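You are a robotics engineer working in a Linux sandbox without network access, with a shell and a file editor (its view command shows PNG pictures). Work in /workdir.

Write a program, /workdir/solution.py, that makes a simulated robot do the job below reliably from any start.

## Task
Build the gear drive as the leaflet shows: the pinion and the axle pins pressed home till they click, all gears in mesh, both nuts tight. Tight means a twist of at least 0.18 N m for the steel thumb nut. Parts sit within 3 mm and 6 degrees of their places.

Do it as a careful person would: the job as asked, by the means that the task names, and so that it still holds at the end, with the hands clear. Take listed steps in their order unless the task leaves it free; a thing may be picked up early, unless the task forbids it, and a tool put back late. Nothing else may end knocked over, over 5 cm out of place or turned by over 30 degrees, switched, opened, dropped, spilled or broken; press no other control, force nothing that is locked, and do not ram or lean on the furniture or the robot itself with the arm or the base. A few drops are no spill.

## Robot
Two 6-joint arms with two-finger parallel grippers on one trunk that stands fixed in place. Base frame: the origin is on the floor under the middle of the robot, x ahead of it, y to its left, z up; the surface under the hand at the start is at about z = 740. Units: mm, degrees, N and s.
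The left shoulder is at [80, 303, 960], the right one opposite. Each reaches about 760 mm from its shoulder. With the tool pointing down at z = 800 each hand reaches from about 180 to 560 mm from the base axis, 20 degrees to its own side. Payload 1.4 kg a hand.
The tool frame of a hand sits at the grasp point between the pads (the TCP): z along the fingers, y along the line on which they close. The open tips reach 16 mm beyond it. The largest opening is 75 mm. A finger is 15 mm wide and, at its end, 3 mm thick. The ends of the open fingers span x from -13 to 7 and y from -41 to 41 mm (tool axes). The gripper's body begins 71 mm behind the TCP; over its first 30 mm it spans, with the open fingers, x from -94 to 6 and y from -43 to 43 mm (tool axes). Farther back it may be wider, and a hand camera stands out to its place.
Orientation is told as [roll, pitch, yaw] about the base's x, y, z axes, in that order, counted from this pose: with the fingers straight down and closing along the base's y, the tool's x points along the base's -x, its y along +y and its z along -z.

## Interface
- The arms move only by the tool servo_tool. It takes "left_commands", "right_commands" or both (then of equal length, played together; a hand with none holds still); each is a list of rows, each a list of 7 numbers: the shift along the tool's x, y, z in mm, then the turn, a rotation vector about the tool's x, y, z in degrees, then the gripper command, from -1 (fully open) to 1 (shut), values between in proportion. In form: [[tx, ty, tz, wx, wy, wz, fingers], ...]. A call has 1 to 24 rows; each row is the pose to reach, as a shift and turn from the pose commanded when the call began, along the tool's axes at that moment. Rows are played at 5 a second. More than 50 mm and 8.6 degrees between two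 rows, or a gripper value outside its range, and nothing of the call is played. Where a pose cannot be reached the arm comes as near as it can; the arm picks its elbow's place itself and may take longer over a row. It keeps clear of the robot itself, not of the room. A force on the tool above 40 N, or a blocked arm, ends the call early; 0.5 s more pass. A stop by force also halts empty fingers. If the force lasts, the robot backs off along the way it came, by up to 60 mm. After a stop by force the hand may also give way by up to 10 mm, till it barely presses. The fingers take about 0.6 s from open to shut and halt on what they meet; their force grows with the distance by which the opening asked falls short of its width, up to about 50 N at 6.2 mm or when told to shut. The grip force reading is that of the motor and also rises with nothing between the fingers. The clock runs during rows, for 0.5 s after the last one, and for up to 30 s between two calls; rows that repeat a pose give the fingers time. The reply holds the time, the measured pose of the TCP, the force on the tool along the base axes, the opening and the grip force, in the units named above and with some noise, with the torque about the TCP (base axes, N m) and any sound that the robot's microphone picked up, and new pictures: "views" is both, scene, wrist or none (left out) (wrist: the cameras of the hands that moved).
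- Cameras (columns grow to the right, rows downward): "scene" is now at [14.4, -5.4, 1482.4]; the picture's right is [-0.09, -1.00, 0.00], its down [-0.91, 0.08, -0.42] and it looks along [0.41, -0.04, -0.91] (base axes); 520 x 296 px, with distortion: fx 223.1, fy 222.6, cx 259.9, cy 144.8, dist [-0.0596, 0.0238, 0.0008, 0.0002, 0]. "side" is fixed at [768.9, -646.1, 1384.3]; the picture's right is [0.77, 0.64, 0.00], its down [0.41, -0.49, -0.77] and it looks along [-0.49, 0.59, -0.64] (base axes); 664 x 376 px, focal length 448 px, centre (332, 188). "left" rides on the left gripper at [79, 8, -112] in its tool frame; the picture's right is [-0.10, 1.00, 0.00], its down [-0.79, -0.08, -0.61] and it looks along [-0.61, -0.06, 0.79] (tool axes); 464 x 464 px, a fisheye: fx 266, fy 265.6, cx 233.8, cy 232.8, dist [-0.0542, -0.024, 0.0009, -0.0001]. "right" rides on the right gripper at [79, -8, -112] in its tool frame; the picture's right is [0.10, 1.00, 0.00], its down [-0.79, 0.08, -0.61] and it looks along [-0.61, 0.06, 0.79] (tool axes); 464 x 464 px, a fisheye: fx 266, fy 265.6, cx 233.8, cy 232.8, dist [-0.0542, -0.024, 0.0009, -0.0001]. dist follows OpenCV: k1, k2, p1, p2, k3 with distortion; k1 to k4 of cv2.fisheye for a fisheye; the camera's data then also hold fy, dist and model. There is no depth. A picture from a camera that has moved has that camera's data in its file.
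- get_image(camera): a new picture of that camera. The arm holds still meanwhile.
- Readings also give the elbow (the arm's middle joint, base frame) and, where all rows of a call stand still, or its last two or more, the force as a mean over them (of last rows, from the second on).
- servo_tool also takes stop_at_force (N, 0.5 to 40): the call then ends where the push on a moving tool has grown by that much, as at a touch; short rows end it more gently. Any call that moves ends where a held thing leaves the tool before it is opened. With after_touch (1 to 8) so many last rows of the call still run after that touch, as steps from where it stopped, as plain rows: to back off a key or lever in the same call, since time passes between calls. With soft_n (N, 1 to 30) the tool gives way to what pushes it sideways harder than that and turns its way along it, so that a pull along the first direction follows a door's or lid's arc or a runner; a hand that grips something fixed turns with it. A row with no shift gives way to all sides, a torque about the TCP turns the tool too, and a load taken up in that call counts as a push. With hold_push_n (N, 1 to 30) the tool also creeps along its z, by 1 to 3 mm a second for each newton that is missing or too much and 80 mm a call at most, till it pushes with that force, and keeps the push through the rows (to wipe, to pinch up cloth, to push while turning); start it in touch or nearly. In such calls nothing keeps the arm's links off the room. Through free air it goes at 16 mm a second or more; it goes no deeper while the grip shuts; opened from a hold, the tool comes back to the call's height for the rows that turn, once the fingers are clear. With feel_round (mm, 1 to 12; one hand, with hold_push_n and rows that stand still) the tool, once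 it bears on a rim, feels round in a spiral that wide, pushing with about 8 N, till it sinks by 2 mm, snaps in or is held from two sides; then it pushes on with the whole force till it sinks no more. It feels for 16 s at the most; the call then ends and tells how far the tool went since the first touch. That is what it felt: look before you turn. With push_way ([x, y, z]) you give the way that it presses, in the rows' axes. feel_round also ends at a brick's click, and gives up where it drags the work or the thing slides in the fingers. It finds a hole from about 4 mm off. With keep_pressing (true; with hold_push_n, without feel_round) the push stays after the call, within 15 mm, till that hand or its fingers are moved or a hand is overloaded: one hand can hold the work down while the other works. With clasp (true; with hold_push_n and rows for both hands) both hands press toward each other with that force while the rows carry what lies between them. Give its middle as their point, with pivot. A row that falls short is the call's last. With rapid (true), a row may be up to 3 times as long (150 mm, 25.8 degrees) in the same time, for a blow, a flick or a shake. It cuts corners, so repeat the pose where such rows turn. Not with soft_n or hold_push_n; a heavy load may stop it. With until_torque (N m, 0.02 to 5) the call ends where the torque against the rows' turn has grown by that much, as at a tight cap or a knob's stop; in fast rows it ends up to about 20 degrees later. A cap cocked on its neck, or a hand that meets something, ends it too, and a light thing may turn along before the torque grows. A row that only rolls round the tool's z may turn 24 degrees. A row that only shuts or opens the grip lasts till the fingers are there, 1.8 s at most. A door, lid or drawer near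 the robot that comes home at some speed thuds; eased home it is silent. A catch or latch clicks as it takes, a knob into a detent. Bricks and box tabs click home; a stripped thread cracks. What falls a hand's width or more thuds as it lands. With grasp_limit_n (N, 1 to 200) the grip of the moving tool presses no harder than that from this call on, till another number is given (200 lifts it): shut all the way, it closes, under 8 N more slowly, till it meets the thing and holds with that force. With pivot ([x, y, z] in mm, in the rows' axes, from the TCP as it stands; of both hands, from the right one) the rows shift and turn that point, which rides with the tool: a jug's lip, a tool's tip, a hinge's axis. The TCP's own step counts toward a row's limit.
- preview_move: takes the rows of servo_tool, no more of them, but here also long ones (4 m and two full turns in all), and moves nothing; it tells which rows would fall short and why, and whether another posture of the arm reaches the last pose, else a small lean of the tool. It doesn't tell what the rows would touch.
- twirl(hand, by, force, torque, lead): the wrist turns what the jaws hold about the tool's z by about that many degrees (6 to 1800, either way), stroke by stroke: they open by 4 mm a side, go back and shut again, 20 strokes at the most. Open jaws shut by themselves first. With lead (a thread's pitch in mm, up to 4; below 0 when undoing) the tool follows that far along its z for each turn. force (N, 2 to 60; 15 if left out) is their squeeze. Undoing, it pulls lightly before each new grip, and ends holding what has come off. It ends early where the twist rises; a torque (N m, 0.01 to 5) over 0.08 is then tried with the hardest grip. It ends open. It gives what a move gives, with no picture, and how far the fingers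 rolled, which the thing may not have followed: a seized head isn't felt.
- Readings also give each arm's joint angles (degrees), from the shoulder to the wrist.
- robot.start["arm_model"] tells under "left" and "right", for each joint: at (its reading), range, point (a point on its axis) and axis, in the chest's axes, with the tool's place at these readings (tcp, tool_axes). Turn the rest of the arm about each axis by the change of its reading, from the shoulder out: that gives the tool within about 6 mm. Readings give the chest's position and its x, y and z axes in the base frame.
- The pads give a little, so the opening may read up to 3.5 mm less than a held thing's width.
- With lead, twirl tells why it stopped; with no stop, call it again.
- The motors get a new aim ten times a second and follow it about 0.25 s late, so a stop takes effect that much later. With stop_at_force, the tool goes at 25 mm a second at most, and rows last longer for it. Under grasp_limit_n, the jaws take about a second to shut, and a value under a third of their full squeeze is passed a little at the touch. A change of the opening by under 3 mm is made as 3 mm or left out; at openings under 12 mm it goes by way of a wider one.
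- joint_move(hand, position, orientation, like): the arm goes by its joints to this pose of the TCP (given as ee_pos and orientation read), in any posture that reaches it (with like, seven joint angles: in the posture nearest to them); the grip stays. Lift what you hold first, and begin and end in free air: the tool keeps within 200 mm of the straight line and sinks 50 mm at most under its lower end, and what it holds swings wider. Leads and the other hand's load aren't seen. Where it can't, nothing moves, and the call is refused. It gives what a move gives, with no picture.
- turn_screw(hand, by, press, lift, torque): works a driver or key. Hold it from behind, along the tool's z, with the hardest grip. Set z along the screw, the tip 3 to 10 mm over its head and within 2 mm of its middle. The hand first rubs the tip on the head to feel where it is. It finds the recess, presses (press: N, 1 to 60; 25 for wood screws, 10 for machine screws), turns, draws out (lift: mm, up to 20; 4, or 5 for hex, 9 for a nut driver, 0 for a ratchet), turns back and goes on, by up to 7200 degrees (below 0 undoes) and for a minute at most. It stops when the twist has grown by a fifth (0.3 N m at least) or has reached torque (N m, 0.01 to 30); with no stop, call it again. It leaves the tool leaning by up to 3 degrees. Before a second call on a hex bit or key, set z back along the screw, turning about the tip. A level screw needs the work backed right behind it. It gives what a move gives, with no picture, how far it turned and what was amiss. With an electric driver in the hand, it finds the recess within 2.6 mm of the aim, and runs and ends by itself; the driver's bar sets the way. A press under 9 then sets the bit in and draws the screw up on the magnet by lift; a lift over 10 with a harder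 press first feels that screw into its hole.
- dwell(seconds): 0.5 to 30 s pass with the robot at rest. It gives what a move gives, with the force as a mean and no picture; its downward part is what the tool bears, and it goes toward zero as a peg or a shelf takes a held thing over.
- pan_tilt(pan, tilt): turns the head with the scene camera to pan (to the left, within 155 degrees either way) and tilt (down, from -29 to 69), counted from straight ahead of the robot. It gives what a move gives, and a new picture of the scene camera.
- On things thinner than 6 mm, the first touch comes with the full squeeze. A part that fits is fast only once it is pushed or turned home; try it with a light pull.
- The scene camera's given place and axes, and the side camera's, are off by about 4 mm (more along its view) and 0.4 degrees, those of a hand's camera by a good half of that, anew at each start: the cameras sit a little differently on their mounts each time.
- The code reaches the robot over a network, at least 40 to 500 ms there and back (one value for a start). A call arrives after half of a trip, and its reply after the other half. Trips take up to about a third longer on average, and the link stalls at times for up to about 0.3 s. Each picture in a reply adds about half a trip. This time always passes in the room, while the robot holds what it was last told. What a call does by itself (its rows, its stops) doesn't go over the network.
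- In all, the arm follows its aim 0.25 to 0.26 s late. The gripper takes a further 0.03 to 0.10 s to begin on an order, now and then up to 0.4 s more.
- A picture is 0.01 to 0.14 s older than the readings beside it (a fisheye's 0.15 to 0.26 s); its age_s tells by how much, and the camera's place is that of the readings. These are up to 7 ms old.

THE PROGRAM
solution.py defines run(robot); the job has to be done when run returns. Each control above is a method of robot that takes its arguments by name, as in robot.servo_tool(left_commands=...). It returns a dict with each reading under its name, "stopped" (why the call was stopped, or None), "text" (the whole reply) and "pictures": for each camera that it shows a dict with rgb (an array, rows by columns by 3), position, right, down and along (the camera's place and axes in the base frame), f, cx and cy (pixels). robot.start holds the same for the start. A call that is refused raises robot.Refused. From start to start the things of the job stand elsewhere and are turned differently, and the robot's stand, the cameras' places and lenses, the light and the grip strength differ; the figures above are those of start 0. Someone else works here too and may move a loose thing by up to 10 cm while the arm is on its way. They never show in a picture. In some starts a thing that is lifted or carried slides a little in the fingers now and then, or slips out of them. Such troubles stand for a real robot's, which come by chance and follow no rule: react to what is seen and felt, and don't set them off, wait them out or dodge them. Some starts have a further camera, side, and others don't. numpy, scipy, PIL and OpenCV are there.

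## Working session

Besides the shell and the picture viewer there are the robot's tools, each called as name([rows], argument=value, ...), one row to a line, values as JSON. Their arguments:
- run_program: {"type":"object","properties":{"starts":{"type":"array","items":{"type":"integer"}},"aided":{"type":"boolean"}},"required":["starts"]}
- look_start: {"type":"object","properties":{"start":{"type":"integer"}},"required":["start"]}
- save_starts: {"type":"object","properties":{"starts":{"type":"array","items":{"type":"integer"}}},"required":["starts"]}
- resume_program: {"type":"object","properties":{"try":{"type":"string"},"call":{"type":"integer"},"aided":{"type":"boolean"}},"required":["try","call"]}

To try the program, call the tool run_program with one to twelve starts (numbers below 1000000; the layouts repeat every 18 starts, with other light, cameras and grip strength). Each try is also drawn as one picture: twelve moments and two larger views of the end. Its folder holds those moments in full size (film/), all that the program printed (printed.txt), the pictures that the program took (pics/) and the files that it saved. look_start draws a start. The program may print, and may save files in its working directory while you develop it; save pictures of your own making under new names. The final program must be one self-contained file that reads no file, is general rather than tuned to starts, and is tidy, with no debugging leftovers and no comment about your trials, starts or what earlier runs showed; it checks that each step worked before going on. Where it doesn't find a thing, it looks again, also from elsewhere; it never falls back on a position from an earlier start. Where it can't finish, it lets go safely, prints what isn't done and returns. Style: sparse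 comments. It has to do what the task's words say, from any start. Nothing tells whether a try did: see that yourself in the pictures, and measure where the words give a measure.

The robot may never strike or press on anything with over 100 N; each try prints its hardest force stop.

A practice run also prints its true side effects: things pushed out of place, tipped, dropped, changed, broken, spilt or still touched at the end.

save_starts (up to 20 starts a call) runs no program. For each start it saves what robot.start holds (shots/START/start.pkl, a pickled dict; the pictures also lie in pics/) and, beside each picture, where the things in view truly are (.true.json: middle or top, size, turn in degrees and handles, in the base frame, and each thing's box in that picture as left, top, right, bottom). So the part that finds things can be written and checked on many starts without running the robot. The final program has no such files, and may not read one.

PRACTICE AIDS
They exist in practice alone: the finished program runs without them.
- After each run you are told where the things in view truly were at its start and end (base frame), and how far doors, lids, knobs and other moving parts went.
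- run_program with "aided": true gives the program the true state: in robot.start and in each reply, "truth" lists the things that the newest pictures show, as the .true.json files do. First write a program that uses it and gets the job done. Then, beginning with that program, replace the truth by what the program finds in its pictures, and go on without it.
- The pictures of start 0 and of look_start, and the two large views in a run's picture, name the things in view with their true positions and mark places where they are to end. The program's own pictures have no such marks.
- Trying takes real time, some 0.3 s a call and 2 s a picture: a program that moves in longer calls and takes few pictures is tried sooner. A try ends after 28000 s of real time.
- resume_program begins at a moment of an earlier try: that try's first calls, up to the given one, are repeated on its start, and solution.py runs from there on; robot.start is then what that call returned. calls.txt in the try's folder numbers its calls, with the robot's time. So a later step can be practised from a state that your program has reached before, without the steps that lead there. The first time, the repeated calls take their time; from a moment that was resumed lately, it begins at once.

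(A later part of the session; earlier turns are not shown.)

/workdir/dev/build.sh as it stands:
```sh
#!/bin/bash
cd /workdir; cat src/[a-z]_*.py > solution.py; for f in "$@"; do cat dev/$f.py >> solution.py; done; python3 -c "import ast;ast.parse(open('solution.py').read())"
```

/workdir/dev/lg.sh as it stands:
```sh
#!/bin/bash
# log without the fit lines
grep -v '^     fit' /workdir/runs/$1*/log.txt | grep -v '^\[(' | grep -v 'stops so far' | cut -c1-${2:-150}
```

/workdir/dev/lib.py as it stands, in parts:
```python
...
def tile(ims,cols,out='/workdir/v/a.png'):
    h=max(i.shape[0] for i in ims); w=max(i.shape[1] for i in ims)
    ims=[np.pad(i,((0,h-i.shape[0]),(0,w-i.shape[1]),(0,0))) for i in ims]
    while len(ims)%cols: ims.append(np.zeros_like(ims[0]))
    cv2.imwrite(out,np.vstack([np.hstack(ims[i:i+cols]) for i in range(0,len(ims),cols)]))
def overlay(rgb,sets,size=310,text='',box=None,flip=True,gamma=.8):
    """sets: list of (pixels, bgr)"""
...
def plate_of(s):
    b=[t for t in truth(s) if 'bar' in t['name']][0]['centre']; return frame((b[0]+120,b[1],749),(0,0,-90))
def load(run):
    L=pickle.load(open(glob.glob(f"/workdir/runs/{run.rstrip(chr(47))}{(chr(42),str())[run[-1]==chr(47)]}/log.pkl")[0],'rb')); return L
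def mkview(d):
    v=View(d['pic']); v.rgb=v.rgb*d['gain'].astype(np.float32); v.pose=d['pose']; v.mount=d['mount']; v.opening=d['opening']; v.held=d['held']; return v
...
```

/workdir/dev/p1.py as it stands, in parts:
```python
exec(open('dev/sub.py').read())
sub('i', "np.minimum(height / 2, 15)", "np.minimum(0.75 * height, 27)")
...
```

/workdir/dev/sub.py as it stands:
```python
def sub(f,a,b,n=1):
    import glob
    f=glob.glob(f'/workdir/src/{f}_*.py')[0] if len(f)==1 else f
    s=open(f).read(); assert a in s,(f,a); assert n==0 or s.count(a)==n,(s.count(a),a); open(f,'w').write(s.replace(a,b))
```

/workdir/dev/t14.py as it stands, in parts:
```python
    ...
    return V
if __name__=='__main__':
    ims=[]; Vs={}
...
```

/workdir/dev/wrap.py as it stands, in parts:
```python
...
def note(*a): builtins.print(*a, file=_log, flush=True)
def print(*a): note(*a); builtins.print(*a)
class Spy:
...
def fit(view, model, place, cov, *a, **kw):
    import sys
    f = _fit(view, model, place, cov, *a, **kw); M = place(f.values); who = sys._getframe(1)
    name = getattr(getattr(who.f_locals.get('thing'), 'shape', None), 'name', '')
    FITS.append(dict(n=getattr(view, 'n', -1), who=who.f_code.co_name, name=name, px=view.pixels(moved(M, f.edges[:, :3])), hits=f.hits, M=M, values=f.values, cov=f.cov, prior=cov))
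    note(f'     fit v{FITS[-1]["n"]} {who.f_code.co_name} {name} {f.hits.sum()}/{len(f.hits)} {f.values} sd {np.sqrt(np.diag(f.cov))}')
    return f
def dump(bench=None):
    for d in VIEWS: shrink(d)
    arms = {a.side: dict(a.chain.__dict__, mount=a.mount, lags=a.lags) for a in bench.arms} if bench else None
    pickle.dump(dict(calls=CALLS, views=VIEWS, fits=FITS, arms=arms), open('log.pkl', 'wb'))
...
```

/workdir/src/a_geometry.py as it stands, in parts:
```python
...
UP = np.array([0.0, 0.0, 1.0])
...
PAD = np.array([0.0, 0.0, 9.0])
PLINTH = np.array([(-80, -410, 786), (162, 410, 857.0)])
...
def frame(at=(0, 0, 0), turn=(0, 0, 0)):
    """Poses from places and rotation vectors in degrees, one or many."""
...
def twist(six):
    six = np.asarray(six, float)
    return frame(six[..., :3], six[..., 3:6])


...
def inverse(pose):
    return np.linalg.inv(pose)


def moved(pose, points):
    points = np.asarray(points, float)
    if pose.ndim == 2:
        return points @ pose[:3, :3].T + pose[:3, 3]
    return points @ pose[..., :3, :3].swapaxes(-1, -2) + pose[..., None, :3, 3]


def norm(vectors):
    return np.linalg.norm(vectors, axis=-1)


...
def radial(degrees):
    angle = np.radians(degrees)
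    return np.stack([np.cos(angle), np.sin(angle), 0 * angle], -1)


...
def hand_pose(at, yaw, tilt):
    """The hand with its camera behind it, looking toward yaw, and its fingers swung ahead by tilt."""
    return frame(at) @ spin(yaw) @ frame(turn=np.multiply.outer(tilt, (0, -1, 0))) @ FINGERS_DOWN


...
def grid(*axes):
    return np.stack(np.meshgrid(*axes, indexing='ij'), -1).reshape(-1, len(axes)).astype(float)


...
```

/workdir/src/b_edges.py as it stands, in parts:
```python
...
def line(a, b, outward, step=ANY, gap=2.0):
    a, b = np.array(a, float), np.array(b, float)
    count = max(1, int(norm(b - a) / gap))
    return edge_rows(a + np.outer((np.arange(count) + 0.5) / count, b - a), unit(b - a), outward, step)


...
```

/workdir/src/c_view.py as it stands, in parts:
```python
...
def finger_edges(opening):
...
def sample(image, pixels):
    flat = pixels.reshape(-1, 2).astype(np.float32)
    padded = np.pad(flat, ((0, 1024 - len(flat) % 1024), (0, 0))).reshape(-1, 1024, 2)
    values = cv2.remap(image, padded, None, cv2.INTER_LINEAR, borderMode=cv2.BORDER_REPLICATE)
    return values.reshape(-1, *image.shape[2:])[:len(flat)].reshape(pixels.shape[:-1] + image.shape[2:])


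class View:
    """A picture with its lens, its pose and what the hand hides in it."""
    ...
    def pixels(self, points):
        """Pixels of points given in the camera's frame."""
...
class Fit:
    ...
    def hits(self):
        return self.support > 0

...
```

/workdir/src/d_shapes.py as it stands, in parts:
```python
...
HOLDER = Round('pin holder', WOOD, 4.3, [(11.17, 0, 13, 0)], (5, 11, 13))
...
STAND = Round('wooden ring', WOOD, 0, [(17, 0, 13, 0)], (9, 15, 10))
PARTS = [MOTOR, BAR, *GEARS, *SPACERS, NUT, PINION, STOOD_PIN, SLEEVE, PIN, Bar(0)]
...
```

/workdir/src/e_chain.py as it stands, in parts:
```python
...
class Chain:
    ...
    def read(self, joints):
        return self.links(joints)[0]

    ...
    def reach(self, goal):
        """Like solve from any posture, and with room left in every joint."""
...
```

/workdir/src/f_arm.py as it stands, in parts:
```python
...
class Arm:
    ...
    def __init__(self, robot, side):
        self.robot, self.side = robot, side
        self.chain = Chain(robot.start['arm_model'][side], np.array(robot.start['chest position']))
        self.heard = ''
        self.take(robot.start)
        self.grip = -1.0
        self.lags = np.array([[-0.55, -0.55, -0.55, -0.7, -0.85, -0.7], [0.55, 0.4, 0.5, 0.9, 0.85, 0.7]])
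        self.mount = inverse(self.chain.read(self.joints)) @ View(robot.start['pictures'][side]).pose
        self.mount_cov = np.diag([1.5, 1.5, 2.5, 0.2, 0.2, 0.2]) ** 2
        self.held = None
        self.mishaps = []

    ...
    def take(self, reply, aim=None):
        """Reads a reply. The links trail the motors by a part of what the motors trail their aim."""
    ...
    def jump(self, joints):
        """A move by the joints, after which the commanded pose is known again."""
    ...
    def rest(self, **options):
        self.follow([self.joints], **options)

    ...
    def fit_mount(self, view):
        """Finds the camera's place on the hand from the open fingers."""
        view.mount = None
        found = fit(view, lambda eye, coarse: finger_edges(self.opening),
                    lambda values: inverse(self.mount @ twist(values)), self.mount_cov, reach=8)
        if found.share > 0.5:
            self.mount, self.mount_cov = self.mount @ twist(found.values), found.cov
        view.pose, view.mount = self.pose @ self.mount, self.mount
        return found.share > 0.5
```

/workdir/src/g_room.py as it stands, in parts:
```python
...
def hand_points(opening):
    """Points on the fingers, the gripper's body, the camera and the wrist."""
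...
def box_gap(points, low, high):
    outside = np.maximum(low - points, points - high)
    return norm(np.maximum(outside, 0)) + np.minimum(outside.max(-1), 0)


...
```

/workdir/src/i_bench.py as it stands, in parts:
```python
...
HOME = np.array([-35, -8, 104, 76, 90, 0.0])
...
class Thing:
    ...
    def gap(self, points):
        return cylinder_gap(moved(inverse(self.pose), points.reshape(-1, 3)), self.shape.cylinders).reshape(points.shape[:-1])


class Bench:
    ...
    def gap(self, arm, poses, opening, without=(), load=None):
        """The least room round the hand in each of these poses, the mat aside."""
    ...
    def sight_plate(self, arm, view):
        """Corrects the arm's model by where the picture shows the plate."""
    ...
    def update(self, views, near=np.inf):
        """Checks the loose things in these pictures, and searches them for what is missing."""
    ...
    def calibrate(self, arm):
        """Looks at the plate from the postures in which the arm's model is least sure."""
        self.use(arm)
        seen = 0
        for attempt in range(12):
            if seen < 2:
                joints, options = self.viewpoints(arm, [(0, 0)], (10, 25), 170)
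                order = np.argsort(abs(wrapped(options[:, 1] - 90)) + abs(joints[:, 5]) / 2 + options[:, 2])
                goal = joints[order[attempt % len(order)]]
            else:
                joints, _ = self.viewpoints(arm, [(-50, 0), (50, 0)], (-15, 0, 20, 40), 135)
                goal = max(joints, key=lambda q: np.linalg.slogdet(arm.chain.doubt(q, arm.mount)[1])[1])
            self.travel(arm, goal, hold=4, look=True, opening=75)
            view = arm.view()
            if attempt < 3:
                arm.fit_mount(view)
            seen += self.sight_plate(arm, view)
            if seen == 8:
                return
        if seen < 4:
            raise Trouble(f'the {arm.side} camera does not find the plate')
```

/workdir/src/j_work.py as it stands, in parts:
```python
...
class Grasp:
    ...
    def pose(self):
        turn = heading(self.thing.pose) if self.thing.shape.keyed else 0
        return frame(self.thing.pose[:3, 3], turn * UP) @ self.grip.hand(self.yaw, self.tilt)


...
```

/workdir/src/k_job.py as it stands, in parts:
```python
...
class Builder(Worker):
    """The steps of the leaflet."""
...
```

```bash
cd /workdir && cat > dev/t15.py <<'E'
exec(open('/workdir/dev/lib.py').read())
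L=load('030_start33/'); ims=[]
for n in (16,17,18):
    d=L['views'][n]; v=mkview(d); mount=v.mount; v.mount=None; cov=np.diag([2,2,2.5,.2,.2,.2])**2
    res=[]
    for st in grid([-4,0,4],[-4,0,4],[0],[0],[0],[0]):
        f=fit(v,lambda e,c:finger_edges(d['opening']),lambda x:inverse(mount@twist(x)),cov,st,reach=8); res.append(f)
    print(n,d['opening'],[int(f.hits.sum()) for f in res]); f=max(res,key=lambda f:f.share); print(f.values)
    P=lambda x:v.pixels(moved(inverse(mount@twist(x)),finger_edges(d['opening'])[:,:3]))
    ims.append(overlay(v.rgb,[(P(np.zeros(6)),(0,0,255)),(P(f.values),(0,255,0))],size=400,flip=False))
tile(ims,3)
E
python3 dev/t15.py
```

```text
16 74.9 [106, 106, 45, 106, 105, 40, 26, 29, 25]
[-2.96 -4.09 -3.28  0.03 -0.05  0.02]
17 74.9 [111, 111, 34, 111, 30, 26, 28, 30, 29]
[-2.94 -3.99 -3.4   0.03 -0.06  0.  ]
18 74.9 [90, 90, 31, 90, 94, 27, 18, 17, 16]
[-2.96 -4.05 -3.31  0.03 -0.06  0.02]
```

View /workdir/v/a.png

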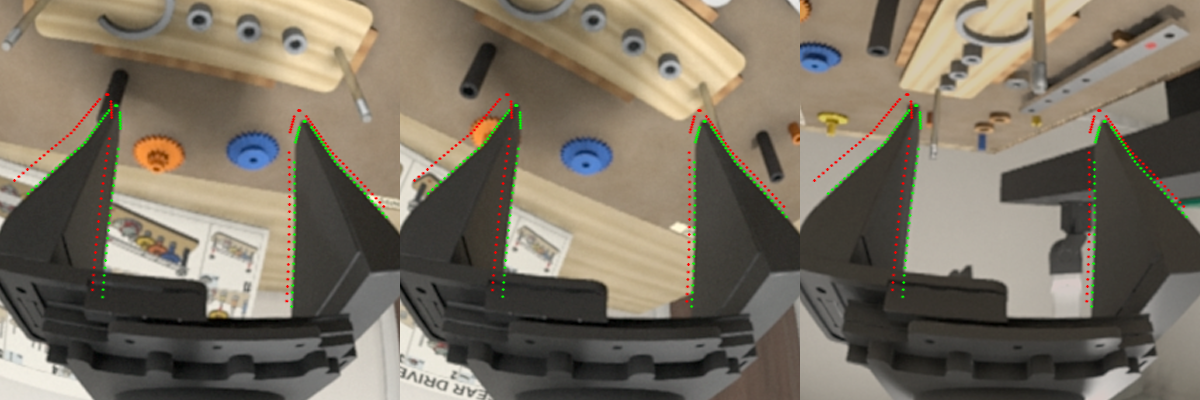

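```bash
cd /workdir && cat dev/sub.py && python3 - <<'E'
exec(open('dev/sub.py').read())
sub('f','''        found = fit(view, lambda eye, coarse: finger_edges(self.opening),
                    lambda values: inverse(self.mount @ twist(values)), self.mount_cov, reach=8)
''','''        edges = finger_edges(self.opening)
        starts = np.pad(grid(*3 * [(0, -2, 2)]), ((0, 0), (0, 3))) * np.sqrt(np.diag(self.mount_cov))
        found = max((fit(view, lambda eye, coarse: edges, lambda values: inverse(self.mount @ twist(values)),
                         self.mount_cov, start, reach=8) for start in starts), key=lambda found: found.share)
''')
sub('f','np.diag([1.5, 1.5, 2.5, 0.2, 0.2, 0.2])','np.diag([2, 2, 2.5, 0.2, 0.2, 0.2])')
sub('i','''        seen = 0
        for attempt in range(12):''','''        seen = mounted = 0
        for attempt in range(14):''')
sub('i','''            if attempt < 3:
                arm.fit_mount(view)
            seen += self.sight_plate(arm, view)
''','''            mounted += mounted < 3 and arm.fit_mount(view)
            seen += mounted and self.sight_plate(arm, view)
''')
E
dev/lg.sh 030_start18 130 | awk '/STEP the yellow spacer/{p=1} /STEP the orange spacer/{p=0} p'; dev/lg.sh 030_start31 130 | awk '/STEP the blue spacer/{p=1} /STEP the yellow gear/{p=0} p' | head -6;  dev/lg.sh 030_start29 130 | awk '/STEP the orange spacer/{p=1} /STEP the blue spacer/{p=0} p' | head -6; cat dev/cl.py
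```

```text
def sub(f,a,b,n=1):
    import glob
    f=glob.glob(f'/workdir/src/{f}_*.py')[0] if len(f)==1 else f
    s=open(f).read(); assert a in s,(f,a); assert n==0 or s.count(a)==n,(s.count(a),a); open(f,'w').write(s.replace(a,b))
STEP the yellow spacer 401.6 139
   [139] plan True 65.72 right 90 -8
   [146] grip [ 6.87 -1.59 -6.29] [-0.36 -0.76  6.62]
   [146] TROUBLE the fingers do not get down round the yellow spacer
   [151] plan True 87.27 right 90 -8
   [163] grip [ 5.63 -0.95 -6.99] [-0.38 -0.65  5.37]
   [163] TROUBLE the fingers do not get down round the yellow spacer
   [168] plan False 82.33 right 60 -35
   [180] grip [  2.6  -11.54 -14.18] [ 2.09  3.15 11.76]
   [180] TROUBLE the fingers do not get down round the yellow spacer
   [185] plan False 100.63 right 90 -8
   [197] grip [ 6.83 -3.02 -5.47] [0.1  0.08 6.05]
   [197] TROUBLE the fingers do not get down round the yellow spacer
   [202] plan False 106.43 right 60 -35
   [216] grip [  4.57  -8.53 -14.66] [ 0.98  2.62 11.71]
   [216] TROUBLE the fingers do not get down round the yellow spacer
   [221] plan False 117.17 right 105 -8
   [235] grip [ 0.78  0.13 -1.25] [ 0.36 -0.05  0.72]
   [245] plan True 16.78 right 120 0
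   [253] grip [ 0.08  0.18 -0.82] [ 0.13 -0.65  0.36]
   [262] insert 0 [-0.42 -0.33] -8.87 0.22 [0.41 0.02 0.55]
   [263] home [ 0.08 -0.47  1.14] 0.18 [ 0.82 -0.15  3.84] 
   [263] home [ 0.08 -0.47  1.14] 0.18 [ 0.82 -0.15  3.84] 
   [266] inspect [-0.24 -0.21  1.12] -0.0 0.83
STEP the blue spacer 569.0 190
   [190] plan True 25.62 left 90 0
   [198] grip [ -1.52  -2.47 -11.89] [-0.98 -2.4   7.24]
   [198] TROUBLE the fingers do not get down round the blue spacer
   [202] plan True 35.62 left 0 0
   [207] grip [-1.31 -0.54 -0.13] [-0.29 -0.26  0.74]
STEP the orange spacer 615.3 204
   [204] plan True 78.45 left 105 33
   [215] grip [ 0.39 -0.56 -1.92] [-0.3  -2.96  1.53]
   [219] TROUBLE the fingers did not close on the orange spacer
   [222] plan True 46.1 left 90 25
   [229] grip [ 0.09 -2.77 -1.55] [ 0.16 -0.08  0.22]
exec(open('/workdir/dev/lib.py').read())
L=load(sys.argv[1]); a,b=map(int,sys.argv[2:4])
for n,name,kw,r in L['calls'][a-1:b]:
    side='left' if 'left_commands' in kw or kw.get('hand')=='left' else 'right'; rows=kw.get(side+'_commands',[[0]*7])
    print(n,name[:5],side[0],len(rows),f"t{r['time_s']:.1f}",np.array(r[side+'_ee_pos']),np.array(r[side+'_orientation']),'op',r[side+'_opening'],r[side+'_grasp_force'],np.array(r.get(side+'_mean force',r[side+'_ft_force'])),r[side+'_torque'][2],kw.get('grasp_limit_n',''),(r['stopped'] or '')[:30])
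```

```bash
cd /workdir && python3 dev/cl.py 030_start18/ 142 147; python3 dev/cl.py 030_start31/ 194 199;  python3 dev/cl.py 030_start29/ 210 219; cat > dev/t16.py <<'E'
exec(open('/workdir/dev/lib.py').read())
ims=[]
for run,cs in (('030_start18/',(144,145,146,178,234,236)),('030_start31/',(197,198)),('030_start29/',(213,214,215,216,217))):
    L=load(run)
    for n,d in enumerate(L['views']):
        if d['call'] in cs:
            F=[f for f in L['fits'] if f['n']==n and f['who']=='refine' and len(f['px'])]
            sets=[s for f in F for s in ((f['px'][f['hits']],(0,255,0)),(f['px'][~f['hits']],(0,0,255)))]
            ims.append(overlay(d['pic']['rgb']*d['gain'],sets,box=(232,225,170),size=400,text=f"{run[-3:]} v{n} c{d['call']} {d['side'][0]} {d['opening']:.1f}",flip=False))
tile(ims,3)
E
python3 dev/t16.py
```

```text
142 servo r 10 t413.3 [191.3  89.2 789.1] [-2.9 10.1 -1.1] op 23.8 0.1 [-0.1 -0.6  0.8] 0.03  
143 servo r 2 t414.3 [191.4  88.8 788.9] [-2.9 10.1 -1.1] op 23.8 0.1 [0.7 0.3 0.2] 0.05  
144 servo r 10 t417.1 [180.8  95.2 778.7] [-1.9  9.6 -0.8] op 23.8 0.0 [0.32 0.57 7.21] 0.01  
145 servo r 7 t419.1 [183.3  94.1 778.7] [-1.8  9.6 -0.6] op 23.8 0.1 [-0.52  0.32  6.62] -0.08  
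146 servo r 7 t421.1 [183.5  94.2 778.7] [-1.7  9.6 -0.6] op 23.8 0.0 [-0.76  0.36  6.62] -0.06  
147 servo r 16 t425.0 [ 362.6 -108.7  942.8] [  3.1   3.1 -13.3] op 23.8 0.0 [ 2.1 -0.1  0.3] -0.01  
194 servo l 10 t583.4 [368.3  10.5 797.7] [-1.1  1.3 -1.7] op 24.4 0.0 [-0.8 -0.3  0.5] -0.03  
195 servo l 2 t584.5 [368.1  10.4 796.9] [-1.1  1.3 -1.7] op 24.4 0.1 [ 0.6 -0.6  0.5] -0.03  
196 servo l 11 t587.8 [369.8   9.1 786. ] [-1.4  0.8 -1.7] op 24.4 0.2 [-1.67  0.54  7.33] 0.01  
197 servo l 8 t590.0 [370.1   9.  786. ] [-1.5  0.8 -1.7] op 24.4 0.3 [-1.71  0.8   7.55] -0.01  
198 servo l 8 t592.2 [370.3   9.1 785.9] [-1.4  0.8 -1.7] op 24.4 0.4 [-2.41  0.96  7.24] 0.0  
199 servo l 24 t597.7 [ 240.6  429.7 1013.7] [ 0.5 -8.2 35.2] op 24.4 0.1 [-0.2 -0.5 -0.3] 0.0  
210 servo l 12 t632.6 [654.  330.4 782. ] [ -0.4 -29.6  14.6] op 24.0 0.1 [-1.8  0.1  0.7] -0.01  
211 servo l 12 t635.7 [650.9 329.1 777. ] [ -0.3 -28.6  14.6] op 24.0 0.1 [-1.7  0.4  0.1] -0.01  
212 servo l 11 t638.7 [657.1 330.2 786.2] [ -0.6 -30.3  14.2] op 24.0 0.1 [0.5 1.2 1.5] 0.01  
213 servo l 13 t642.0 [656.8 331.8 763.5] [ -0.4 -30.3  14.9] op 24.0 0.1 [0.33 0.23 0.91] 0.0  
214 servo l 5 t643.7 [656.5 330.5 763.2] [ -0.6 -30.1  14.1] op 24.0 0.1 [-0.45 -0.04  0.24] 0.0  
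215 servo l 5 t645.5 [655.8 330.2 762.4] [ -0.7 -29.9  14.3] op 24.0 0.7 [-2.96  0.27  1.53] 0.01  
216 servo l 4 t647.1 [655.7 331.4 762.6] [ -0.4 -29.9  14.4] op 0.0 44.6 [-3.14 -0.29  0.73] 0.02  
217 servo l 2 t648.3 [655.7 331.7 762.7] [ -0.4 -29.9  14.4] op 0.0 44.7 [-2.1  0.3  1.6] 0.02  
218 servo l 4 t649.8 [655.7 330.1 763. ] [ -0.8 -29.9  14.5] op 24.0 0.0 [-3.09 -0.35  0.41] -0.02  
219 servo l 12 t653.0 [653.4 329.6 795.6] [ -0.6 -29.3  14.4] op 24.0 0.1 [-0.15  0.28 -1.2 ] -0.03  
```

View /workdir/v/a.png

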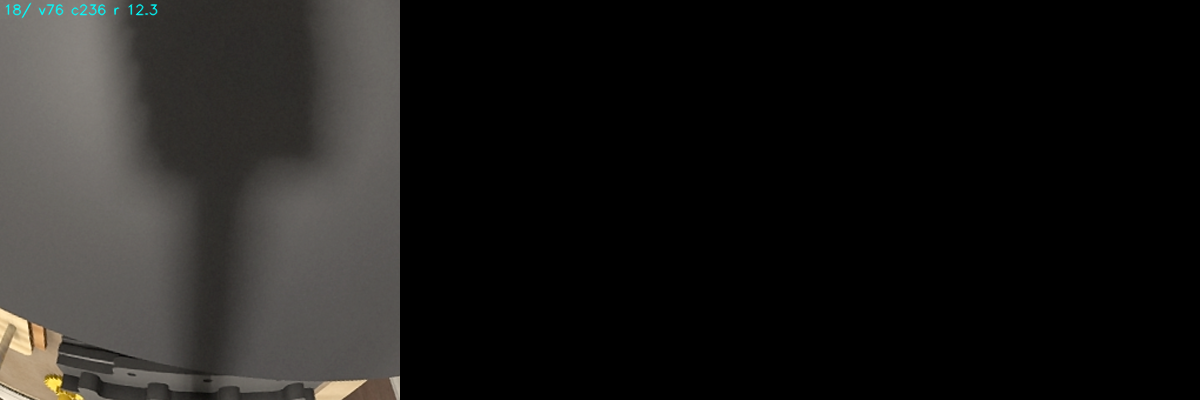

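```bash
cd /workdir && sed -i "s/(144,145,146,178,234,236)/range(140,147)/; s/(197,198)/range(191,198)/; s/(213,214,215,216,217)/range(205,218)/" dev/t16.py && python3 dev/t16.py; grep -n -A12 '\[204\] plan' runs/030_start29/log.txt | cut -c1-140; grep -n -A14 '\[190\] plan' runs/030_start31/log.txt | cut -c1-140; grep -n -A10 '\[139\] plan' runs/030_start18/log.txt | cut -c1-140
```

```text
550:   [204] plan True 78.45 left 105 33
551-     fit v73 sight_plate  0/0 [0. 0. 0. 0. 0. 0.] sd [0.92 0.84 0.72 0.16 0.14 0.13]
552-     fit v73 refine  115/118 [ 5.56  0.58  0.25 -0.01 -0.01  0.  ] sd [0.15 0.69 0.65 0.2  0.19 3.  ]
553-     fit v73 refine  133/192 [ 2.1  -0.16  0.52 -0.06  0.04 -0.  ] sd [0.51 0.68 0.63 0.18 0.17 3.  ]
554-     fit v74 sight_plate  0/0 [0. 0. 0. 0. 0. 0.] sd [0.95 0.89 0.72 0.17 0.14 0.13]
555-     fit v74 refine  97/117 [-3.69  0.16  0.56 -0.    0.01 -0.  ] sd [0.25 0.98 0.56 0.2  0.19 3.  ]
556-     fit v74 refine  146/192 [-1.06 -1.24  0.7  -0.    0.01 -0.  ] sd [0.36 0.39 0.24 0.18 0.17 3.  ]
557-   [215] grip [ 0.39 -0.56 -1.92] [-0.3  -2.96  1.53]
558-   [219] TROUBLE the fingers did not close on the orange spacer
559-     fit v75 sight_plate  39/39 [-0.53  0.35  0.05 -0.07 -0.06 -0.04] sd [0.55 0.47 0.73 0.11 0.13 0.11]
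560-     fit v75 measure  178/258 [ 0.56 -0.89 -0.16 -0.02 -0.02  0.  ] sd [0.66 0.41 0.65 0.19 0.2  3.  ]
561-     fit v75 refine  137/202 [ 1.02 -1.26 -0.01  0.    0.    0.08] sd [0.7  0.44 0.67 0.2  0.2  0.7 ]
562-     fit v75 measure  130/267 [-1.99 -0.35 -0.02  0.   -0.   -0.  ] sd [0.29 0.27 0.66 0.2  0.2  3.  ]
550:   [190] plan True 25.62 left 90 0
551-     fit v74 sight_plate  252/280 [ 0.11  0.4   0.09 -0.    0.   -0.01] sd [0.45 0.46 0.32 0.11 0.09 0.06]
552-     fit v74 refine  356/356 [0.44 0.09 0.12 0.02 0.03 0.15] sd [0.14 0.08 0.28 0.2  0.15 0.05]
553-     fit v74 refine  356/356 [0.44 0.09 0.12 0.02 0.03 0.15] sd [0.14 0.08 0.28 0.2  0.15 0.05]
554-     fit v74 refine  95/132 [-0.6   0.11 -0.05  0.02  0.01  0.  ] sd [0.17 0.34 0.69 0.2  0.2  3.  ]
555-     fit v75 sight_plate  170/193 [-0.08  0.18  0.3   0.02 -0.01 -0.02] sd [0.44 0.38 0.3  0.11 0.09 0.05]
556-     fit v75 refine  356/356 [ 0.04 -0.01  0.06  0.02  0.03  0.06] sd [0.1  0.06 0.17 0.2  0.1  0.04]
557-     fit v75 refine  356/356 [ 0.04 -0.01  0.06  0.02  0.03  0.06] sd [0.1  0.06 0.17 0.2  0.1  0.04]
558-     fit v75 refine  112/132 [-0.12 -0.19 -0.07  0.04  0.02  0.  ] sd [0.14 0.42 0.67 0.2  0.19 3.  ]
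559-   [198] grip [ -1.52  -2.47 -11.89] [-0.98 -2.4   7.24]
560-   [198] TROUBLE the fingers do not get down round the blue spacer
561-     fit v76 sight_plate  287/361 [ 0.28 -0.18 -0.03  0.08 -0.    0.01] sd [0.48 0.43 0.38 0.07 0.08 0.07]
562-     fit v76 refine  339/342 [ 0.06 -0.12  0.29  0.02  0.02 -0.1 ] sd [0.24 0.11 0.48 0.2  0.17 0.08]
563-     fit v76 refine  339/342 [ 0.06 -0.12  0.29  0.02  0.02 -0.1 ] sd [0.24 0.11 0.48 0.2  0.17 0.08]
564-     fit v76 refine  103/133 [0.69 0.41 0.01 0.01 0.   0.  ] sd [0.41 0.36 0.69 0.2  0.2  3.  ]
403:   [139] plan True 65.72 right 90 -8
404-     fit v59 sight_plate  280/306 [ 0.19 -0.85 -0.2   0.06  0.02 -0.1 ] sd [0.42 0.54 0.57 0.09 0.09 0.08]
405-     fit v59 refine  125/132 [ 0.39  0.63 -0.02  0.03 -0.    0.  ] sd [0.23 0.41 0.69 0.2  0.19 3.  ]
406-     fit v60 sight_plate  139/176 [-0.02  0.21 -0.1  -0.02  0.01  0.01] sd [0.51 0.57 0.59 0.1  0.1  0.1 ]
407-   [146] grip [ 6.87 -1.59 -6.29] [-0.36 -0.76  6.62]
408-   [146] TROUBLE the fingers do not get down round the yellow spacer
409-     fit v61 sight_plate  125/142 [ 0.06 -0.36 -0.19  0.09 -0.01 -0.05] sd [0.66 0.7  0.6  0.11 0.11 0.12]
410-     fit v61 refine  68/85 [-1.47  0.16 -0.02 -0.   -0.01 -0.  ] sd [0.37 0.26 0.7  0.2  0.2  3.  ]
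411-     fit v61 refine  122/133 [ 0.19 -0.2  -0.03 -0.   -0.01  0.  ] sd [0.45 0.31 0.69 0.2  0.2  3.  ]
412-     fit v61 refine  180/192 [-0.35  0.3  -0.01  0.03  0.01 -0.  ] sd [0.23 0.32 0.69 0.18 0.17 3.  ]
413-   [151] plan True 87.27 right 90 -8
```

View /workdir/v/a.png

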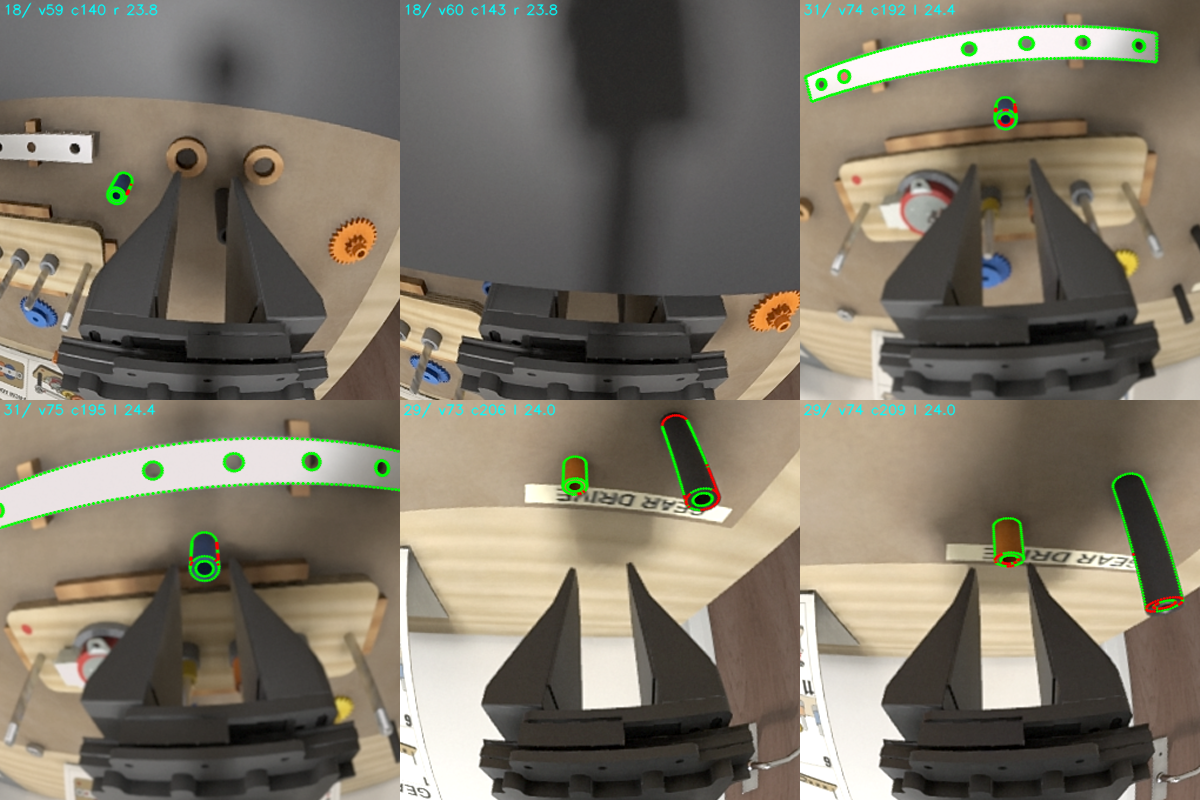

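```bash
cd /workdir && for s in 18 23 28 29 31 32 33; do grep '^\[(' runs/030_start$s/log.txt | sed 's/(\x27/\n/g' | grep -E 'ring|bar' | tr -d '\n'; echo; done; grep '^\[(' runs/030_start18/log.txt; cat dev/plans.py; cat > dev/t17.py <<'E'
exec(open('/workdir/dev/lib.py').read())
def ortho(V,z,xs,ys):
    P=grid(xs,ys,[z]); tot=0; W=1e-9
    for v in V:
        p=np.float32(moved(inverse(v.pose),P)); px=np.clip(v.pixels(p),0,v.size-1); w=sample(v.clear,px)*(100/norm(p))**6
        tot=tot+w[:,None]*sample(v.rgb,px); W=W+w
    return (tot/W[:,None]).reshape(len(xs),len(ys),3).swapaxes(0,1)[::-1]
def early(run,s):
    L=load(run); n=pickle.load(open(f'/workdir/runs/{run}state0.pkl','rb'))['n']; V=[mkview(d) for d in L['views'] if d['call']<=n]
    for v in V: v.on_robot=plate_of(s)@v.pose
    return V
if __name__=='__main__':
    ims=[]
    for s in (18,28):
        V=early(f'030_start{s}/',s); im=ortho(V,12,np.arange(-400,400,.66),np.arange(-200,70,.66)); im=np.clip(im,0,255).astype(np.uint8)[:,:,::-1].copy()
        for x in range(-400,400,50): cv2.putText(im,str(x),(int((x+400)/.66),10),0,.35,(255,255,0)); cv2.line(im,(int((x+400)/.66),10),(int((x+400)/.66),20),(255,255,0))
        for y in range(-200,70,20): cv2.putText(im,f'_{y}',(0,int((70-y)/.66)),0,.35,(255,255,0))
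        ims.append(im)
    tile(ims,1)
E
python3 dev/t17.py
```

```text
bridge bar', [0.0, -120.0]), wooden ring', [-262.0, -116.0]), wooden ring', [-200.0, -116.0])]
bridge bar', [1.0, -120.0]), wooden ring', [-200.0, -116.0]), wooden ring', [-260.0, -116.0])]
bridge bar', [0.0, -120.0]), wooden ring', [-200.0, -116.0]), wooden ring', [-260.0, -116.0])]
bridge bar', [-0.0, -120.0]), wooden ring', [-200.0, -116.0]), wooden ring', [-260.0, -116.0])]
bridge bar', [-1.0, -120.0]), wooden ring', [-260.0, -116.0]), wooden ring', [-200.0, -116.0])]
bridge bar', [-0.0, -120.0]), wooden ring', [-262.0, -116.0]), wooden ring', [-200.0, -116.0])]
bridge bar', [-1.0, -120.0]), wooden ring', [-260.0, -116.0]), wooden ring', [-200.0, -116.0])]
[('motor', [215.0, -66.0]), ('bridge bar', [0.0, -120.0]), ('yellow gear', [-163.0, 111.0]), ('orange gear', [-372.0, -48.0]), ('blue gear', [-26.0, 104.0]), ('yellow spacer', [-211.0, -169.0]), ('orange spacer', [-31.0, 203.0]), ('blue spacer', [-150.0, -88.0]), ('thumb nut', [314.0, 67.0]), ('thumb nut', [340.0, -100.0]), ('pinion', [165.0, 154.0]), ('axle pin', [200.0, 0.0]), ('axle pin', [300.0, 0.0]), ('axle pin', [250.0, 0.0]), ('sleeve', [-233.0, -82.0]), ('sleeve', [-295.0, 141.0]), ('wooden ring', [-262.0, -116.0]), ('wooden ring', [-200.0, -116.0])]
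exec(open('/workdir/dev/lib.py').read())
def trace(*a): pass
def fake(s):
    st=pickle.load(open(f'/workdir/shots/{s}/start.pkl','rb')); R=type('R',(),dict(start=st)); b=Builder(R)
    for a in b.arms: a.chain.stand=inverse(plate_of(s))
    b.things=[Thing(sh,p) for sh in PARTS[:-2] for p in true_poses(s,sh)]
    if s==7: b.things.append(Thing(SPACERS[0],frame((*moved(inverse(plate_of(s)),(601,275,749))[:2],0))))
    return b
for s in map(int,sys.argv[1:]):
    b=fake(s); out=[]; t0=time.time()
    def place(shape,seat,*a,**k):
        g=min((b.plan(t,seat) for t in b.loose(shape)),key=lambda g:g.cost); mark=''
        if g.cost>110 and (shape is not PIN or g.cost==np.inf): g=min((b.plan(t) for t in b.loose(shape)),key=lambda g:g.cost); mark='*'
        if mark or g.cost>45: out.append(f'{mark}{shape.name[:2]}{shape.name.split()[-1][:2]}:'+(f'{g.arm.side[0]}{g.tilt}/{g.grip.cost}/{g.cost:.0f}' if g.arm else 'NONE'))
        b.things.remove(g.thing or b.loose(shape)[0]); t=Thing(shape,seat.pose.copy(),True); b.things.append(t); return t
    def run_down(nut):
        nut.pose[2,3]=BAR_TOP; a,t,y=b.sweep(nut); out.append(f'sweep:{a.side[0]}{t}/{y[0]-y[-1]}')
    b.place=place; b.run_down=run_down
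    for n,st in b.steps(): st()
    print(s,' '.join(out),round(time.time()-t0),flush=True)
```

View /workdir/v/a.png

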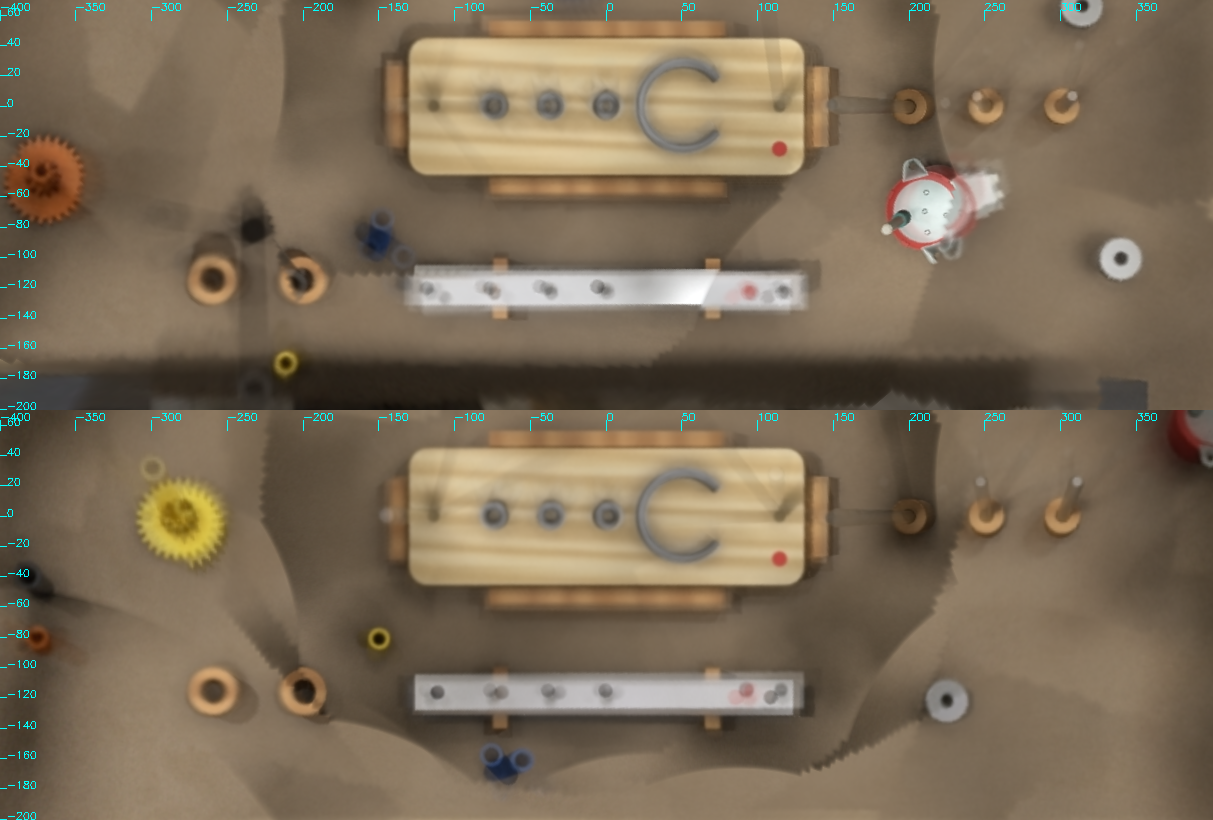

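```bash
cd /workdir && cat >> dev/lib.py <<'E'
def replay(run,k):
    """a Builder with the state before step k, and a function that sets its arms to a call"""
    D=pickle.load(open(f'/workdir/runs/{run}state{k}.pkl','rb')); L=load(run); s=int(run.split('start')[1][:-1])
    st=pickle.load(open(f'/workdir/shots/{s%18}/start.pkl','rb')); b=Builder(type('R',(),dict(start=st))); S=PARTS+[HOLDER,STAND]
    b.things=[Thing(S[n],*r) for n,*r in D['things']]; b.wanted=D['wanted']; b.driver=Thing(None,D['driver'])
    for a,d in zip(b.arms,D['arms']): a.chain.__dict__.update(d.pop('chain')); a.__dict__.update(d)
    def at(c):
        n,name,kw,r=L['calls'][c-1]; a=b.arms[0 if 'left_commands' in kw or kw.get('hand')=='left' else 1]; a.take(r); return a
    return b,at,L
E
cat > dev/t18.py <<'E'
exec(open('/workdir/dev/lib.py').read())
for run,k,cs in (('030_start18/',5,(146,163,180,197,216,235)),('030_start31/',7,(198,))):
  b,at,L=replay(run,k)
  for c in cs:
    a=at(c); H=hand_points(round(a.opening)); P=moved(a.pose,H); R=moved(inverse(a.chain.base),P); g=box_gap(R,*PLINTH); i=g.argmin()
    out=f'{c} plinth {g[i]:.1f} hand{H[i]} robot{R[i]}'
    t=min((t for t in b.things+[b.plate] if norm(t.pose[:2,3]-moved(a.pose,PAD)[:2])>15),key=lambda t:t.gap(P).min()); g=t.gap(P); i=g.argmin()
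    top=moved(inverse(a.pose),t.pose[:3,3]+UP*t.shape.height)
    print(out,'|',t.shape.name,f'{g[i]:.1f}',H[i],'top in hand',top)
E
python3 dev/t18.py
```

```text
146 plinth 10.6 hand[ 7.   19.53 -9.  ] robot[172.49 124.54 784.74] | sleeve 12.4 [-59.04  12.   -48.  ] top in hand [-77.35  17.22 -44.09]
163 plinth 10.0 hand[ 7.   19.53 -9.  ] robot[171.93 124.75 784.97] | sleeve 13.1 [-59.04  12.   -48.  ] top in hand [-77.99  17.21 -43.81]
180 plinth 9.8 hand[  7.   -14.33  11.  ] robot[169.74 100.5  779.93] | sleeve 11.2 [-30.74  32.6  -48.  ] top in hand [-31.35  51.43 -50.4 ]
197 plinth 9.9 hand[ 7.   19.53 -9.  ] robot[171.67 130.85 783.81] | sleeve 12.2 [-59.04  12.   -48.  ] top in hand [-78.17  11.22 -44.84]
216 plinth 7.8 hand[  7.   -15.25   6.  ] robot[169.5  100.45 783.91] | sleeve 10.2 [-40.17  32.6  -48.  ] top in hand [-33.89  50.41 -52.5 ]
235 plinth 7.9 hand[  7.    21.19 -14.  ] robot[169.76 127.07 784.48] | sleeve 7.6 [-65.52 -12.   -56.  ] top in hand [-75.33  -6.87 -50.13]
198 plinth 109.7 hand[ 101.   20. -105.] robot[268.29  29.6  884.18] | axle pin 9.2 [-59.04  12.   -48.  ] top in hand [-68.86  18.51 -43.14]
```

```bash
cd /workdir && cat > dev/x10.py <<'E'
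def run(robot):
    robot = Spy(robot); b = Builder(robot); L, R = b.arms; out = []
    for a in b.arms: a.jump(HOME)
    def go(arm, pose):
        j, ok = arm.chain.reach(pose); note(ok, j); arm.jump(j)
    go(R, hand_pose((380, -70, 900), 0, 0))
    for yaw, z in ((-90, 905), (-50, 905)):
        # the left camera looks level at the right hand's fingers
        pose = hand_pose((0, 0, 0), yaw, 35); eye = moved(pose, L.mount[:3, 3]); way = radial(yaw)
        pose = frame(np.array((410, -70, 985)) - 235 * way - eye) @ pose
        go(L, pose)
        for op in (24, 60):
            R.rest(opening=op, hold=5); L.rest(look=True, hold=4)
            out.append((L.reply['pictures']['left'], L.mount, L.chain.read(L.joints), R.chain.read(R.joints), R.opening))
    pickle.dump(out, open('prof.pkl', 'wb'))
E
dev/build.sh wrap x10
```

```text
(no output)
```

run_program(starts=[0])

```text
start 0: the program ran to its end; ended at 21 s after 13 calls; force stops 0; side effects: none; picture: runs/031_start0/film.png
truly, at the start (base frame, mm): red gear motor middle [278.0, -335.0, 767.0], turned -74.0 degrees; yellow spacer middle [171.0, 101.0, 755.0], turned -55.0 degrees; yellow gear middle [451.0, 53.0, 765.0], turned -70.0 degrees; orange spacer middle [543.0, -79.0, 759.0], turned -168.0 degrees; orange gear middle [292.0, 261.0, 761.0], turned -123.0 degrees; blue spacer middle [252.0, 40.0, 763.0], turned 8.0 degrees; blue gear middle [444.0, -84.0, 757.0], turned 132.0 degrees; black sleeve middle [480.0, 185.0, 779.0], turned 30.0 degrees; black sleeve middle [258.0, 123.0, 779.0], turned 178.0 degrees; bridge bar middle [220.0, -110.0, 764.0], turned -90.0 degrees; white pinion middle [494.0, -274.0, 758.0], turned -71.0 degrees; axle pin middle [340.0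, -310.0, 783.0], turned -90.0 degrees; axle pin middle [340.0, -360.0, 783.0], turned -90.0 degrees; axle pin middle [340.0, -410.0, 783.0], turned -90.0 degrees; steel thumb nut middle [406.0, -423.0, 755.0], turned 0.0 degrees; steel thumb nut middle [240.0, -448.0, 755.0], turned 70.0 degrees
truly, at the end (base frame, mm): red gear motor middle [278.0, -335.0, 767.0], turned -74.0 degrees; yellow spacer middle [171.0, 101.0, 755.0], turned -55.0 degrees; yellow gear middle [451.0, 53.0, 765.0], turned -70.0 degrees; orange spacer middle [543.0, -79.0, 759.0], turned -168.0 degrees; orange gear middle [292.0, 261.0, 761.0], turned -123.0 degrees; blue spacer middle [252.0, 40.0, 763.0], turned 8.0 degrees; blue gear middle [444.0, -84.0, 757.0], turned 132.0 degrees; black sleeve middle [480.0, 185.0, 779.0], turned 30.0 degrees; black sleeve middle [258.0, 123.0, 779.0], turned 178.0 degrees; bridge bar middle [220.0, -110.0, 764.0], turned -90.0 degrees; white pinion middle [494.0, -274.0, 758.0], turned -71.0 degrees; axle pin middle [340.0, -310.0, 783.0], turned -90.0 degrees; axle pin middle [340.0, -360.0, 783.0], turned -90.0 degrees; axle pin middle [340.0, -410.0, 783.0], turned -90.0 degrees; steel thumb nut middle [406.0, -423.0, 755.0], turned 0.0 degrees; steel thumb nut middle [240.0, -448.0, 755.0], turned 70.0 degrees
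```

```bash
cd /workdir && cat runs/031_start0/log.txt | cut -c1-150; cat > dev/t19.py <<'E'
exec(open('/workdir/dev/lib.py').read())
ims=[]
for pic,mount,Lp,Rp,op in pickle.load(open('/workdir/runs/031_start0/prof.pkl','rb')):
    v=View(pic); M=inverse(Lp@mount)@Rp; c=v.pixels(moved(M,np.array([-30,0,-40.])))
    ims.append(overlay(v.rgb,[],size=560,box=(*c,125),flip=False,gamma=.5,text=f'{op}'))
tile([ims[1],ims[2]],2)
E
python3 dev/t19.py
```

```text
True [32.27 36.81 73.11 69.47 89.97 32.27]
True [ 30.95  22.75  87.94  48.73  60.46 -53.78]
True [ 46.21   7.75 109.46  27.04  87.82  -3.09]
```

View /workdir/v/a.png

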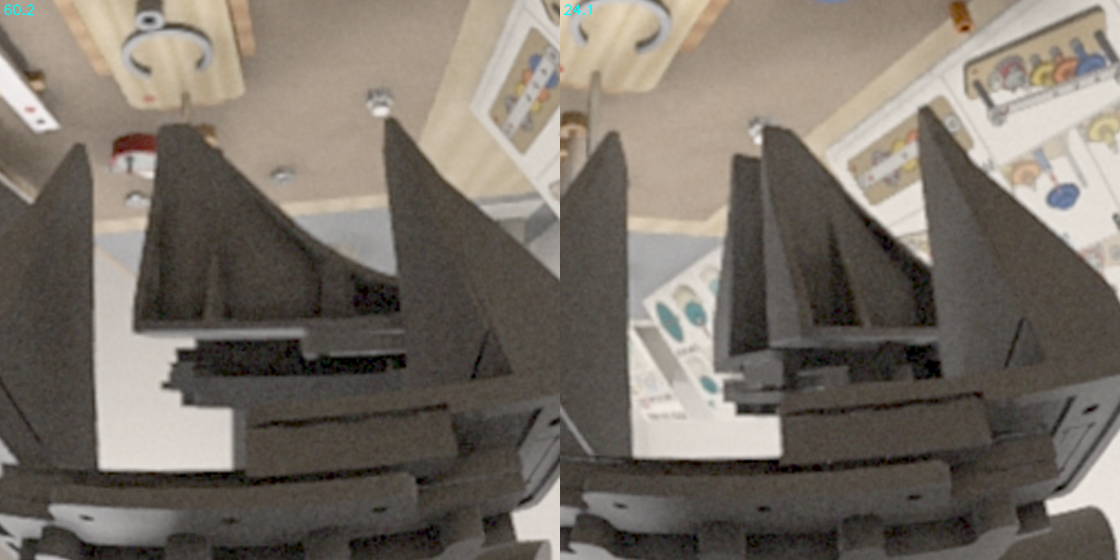

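```bash
cd /workdir && cat > dev/t19.py <<'E'
exec(open('/workdir/dev/lib.py').read())
ims=[]
for pic,mount,Lp,Rp,op in pickle.load(open('/workdir/runs/031_start0/prof.pkl','rb'))[:2]:
    v=View(pic); M=inverse(Lp@mount)@Rp; s=np.sign(inverse(M)[1,3]); print(inverse(M)[:3,3])
    xs=np.arange(35,-110,-.25); zs=np.arange(35,-100,-.25)
    P=grid(xs,[s*(op/2+1)],zs).reshape(len(xs),len(zs),3).swapaxes(0,1)
    im=(255*(np.clip(sample(v.rgb,v.pixels(moved(M,P))),0,255)/255)**.5).astype(np.uint8)[:,:,::-1].copy()
    for x in range(30,-110,-10): cv2.line(im,((35-x)*4,0),((35-x)*4,6),(0,0,255)); cv2.putText(im,str(x),((35-x)*4-10,16),0,.3,(0,0,255))
    for z in range(30,-100,-10): cv2.putText(im,f'_{z}',(0,(35-z)*4),0,.3,(0,0,255))
    for x,z in grid(range(30,-110,-10),range(30,-100,-10)).astype(int): cv2.circle(im,((35-x)*4,(35-z)*4),1,(0,255,0),-1)
    ims.append(im)
tile(ims,2)
E
python3 dev/t19.py
```

```text
[-32.11 235.31 -83.58]
[-31.58 235.48 -83.36]
```

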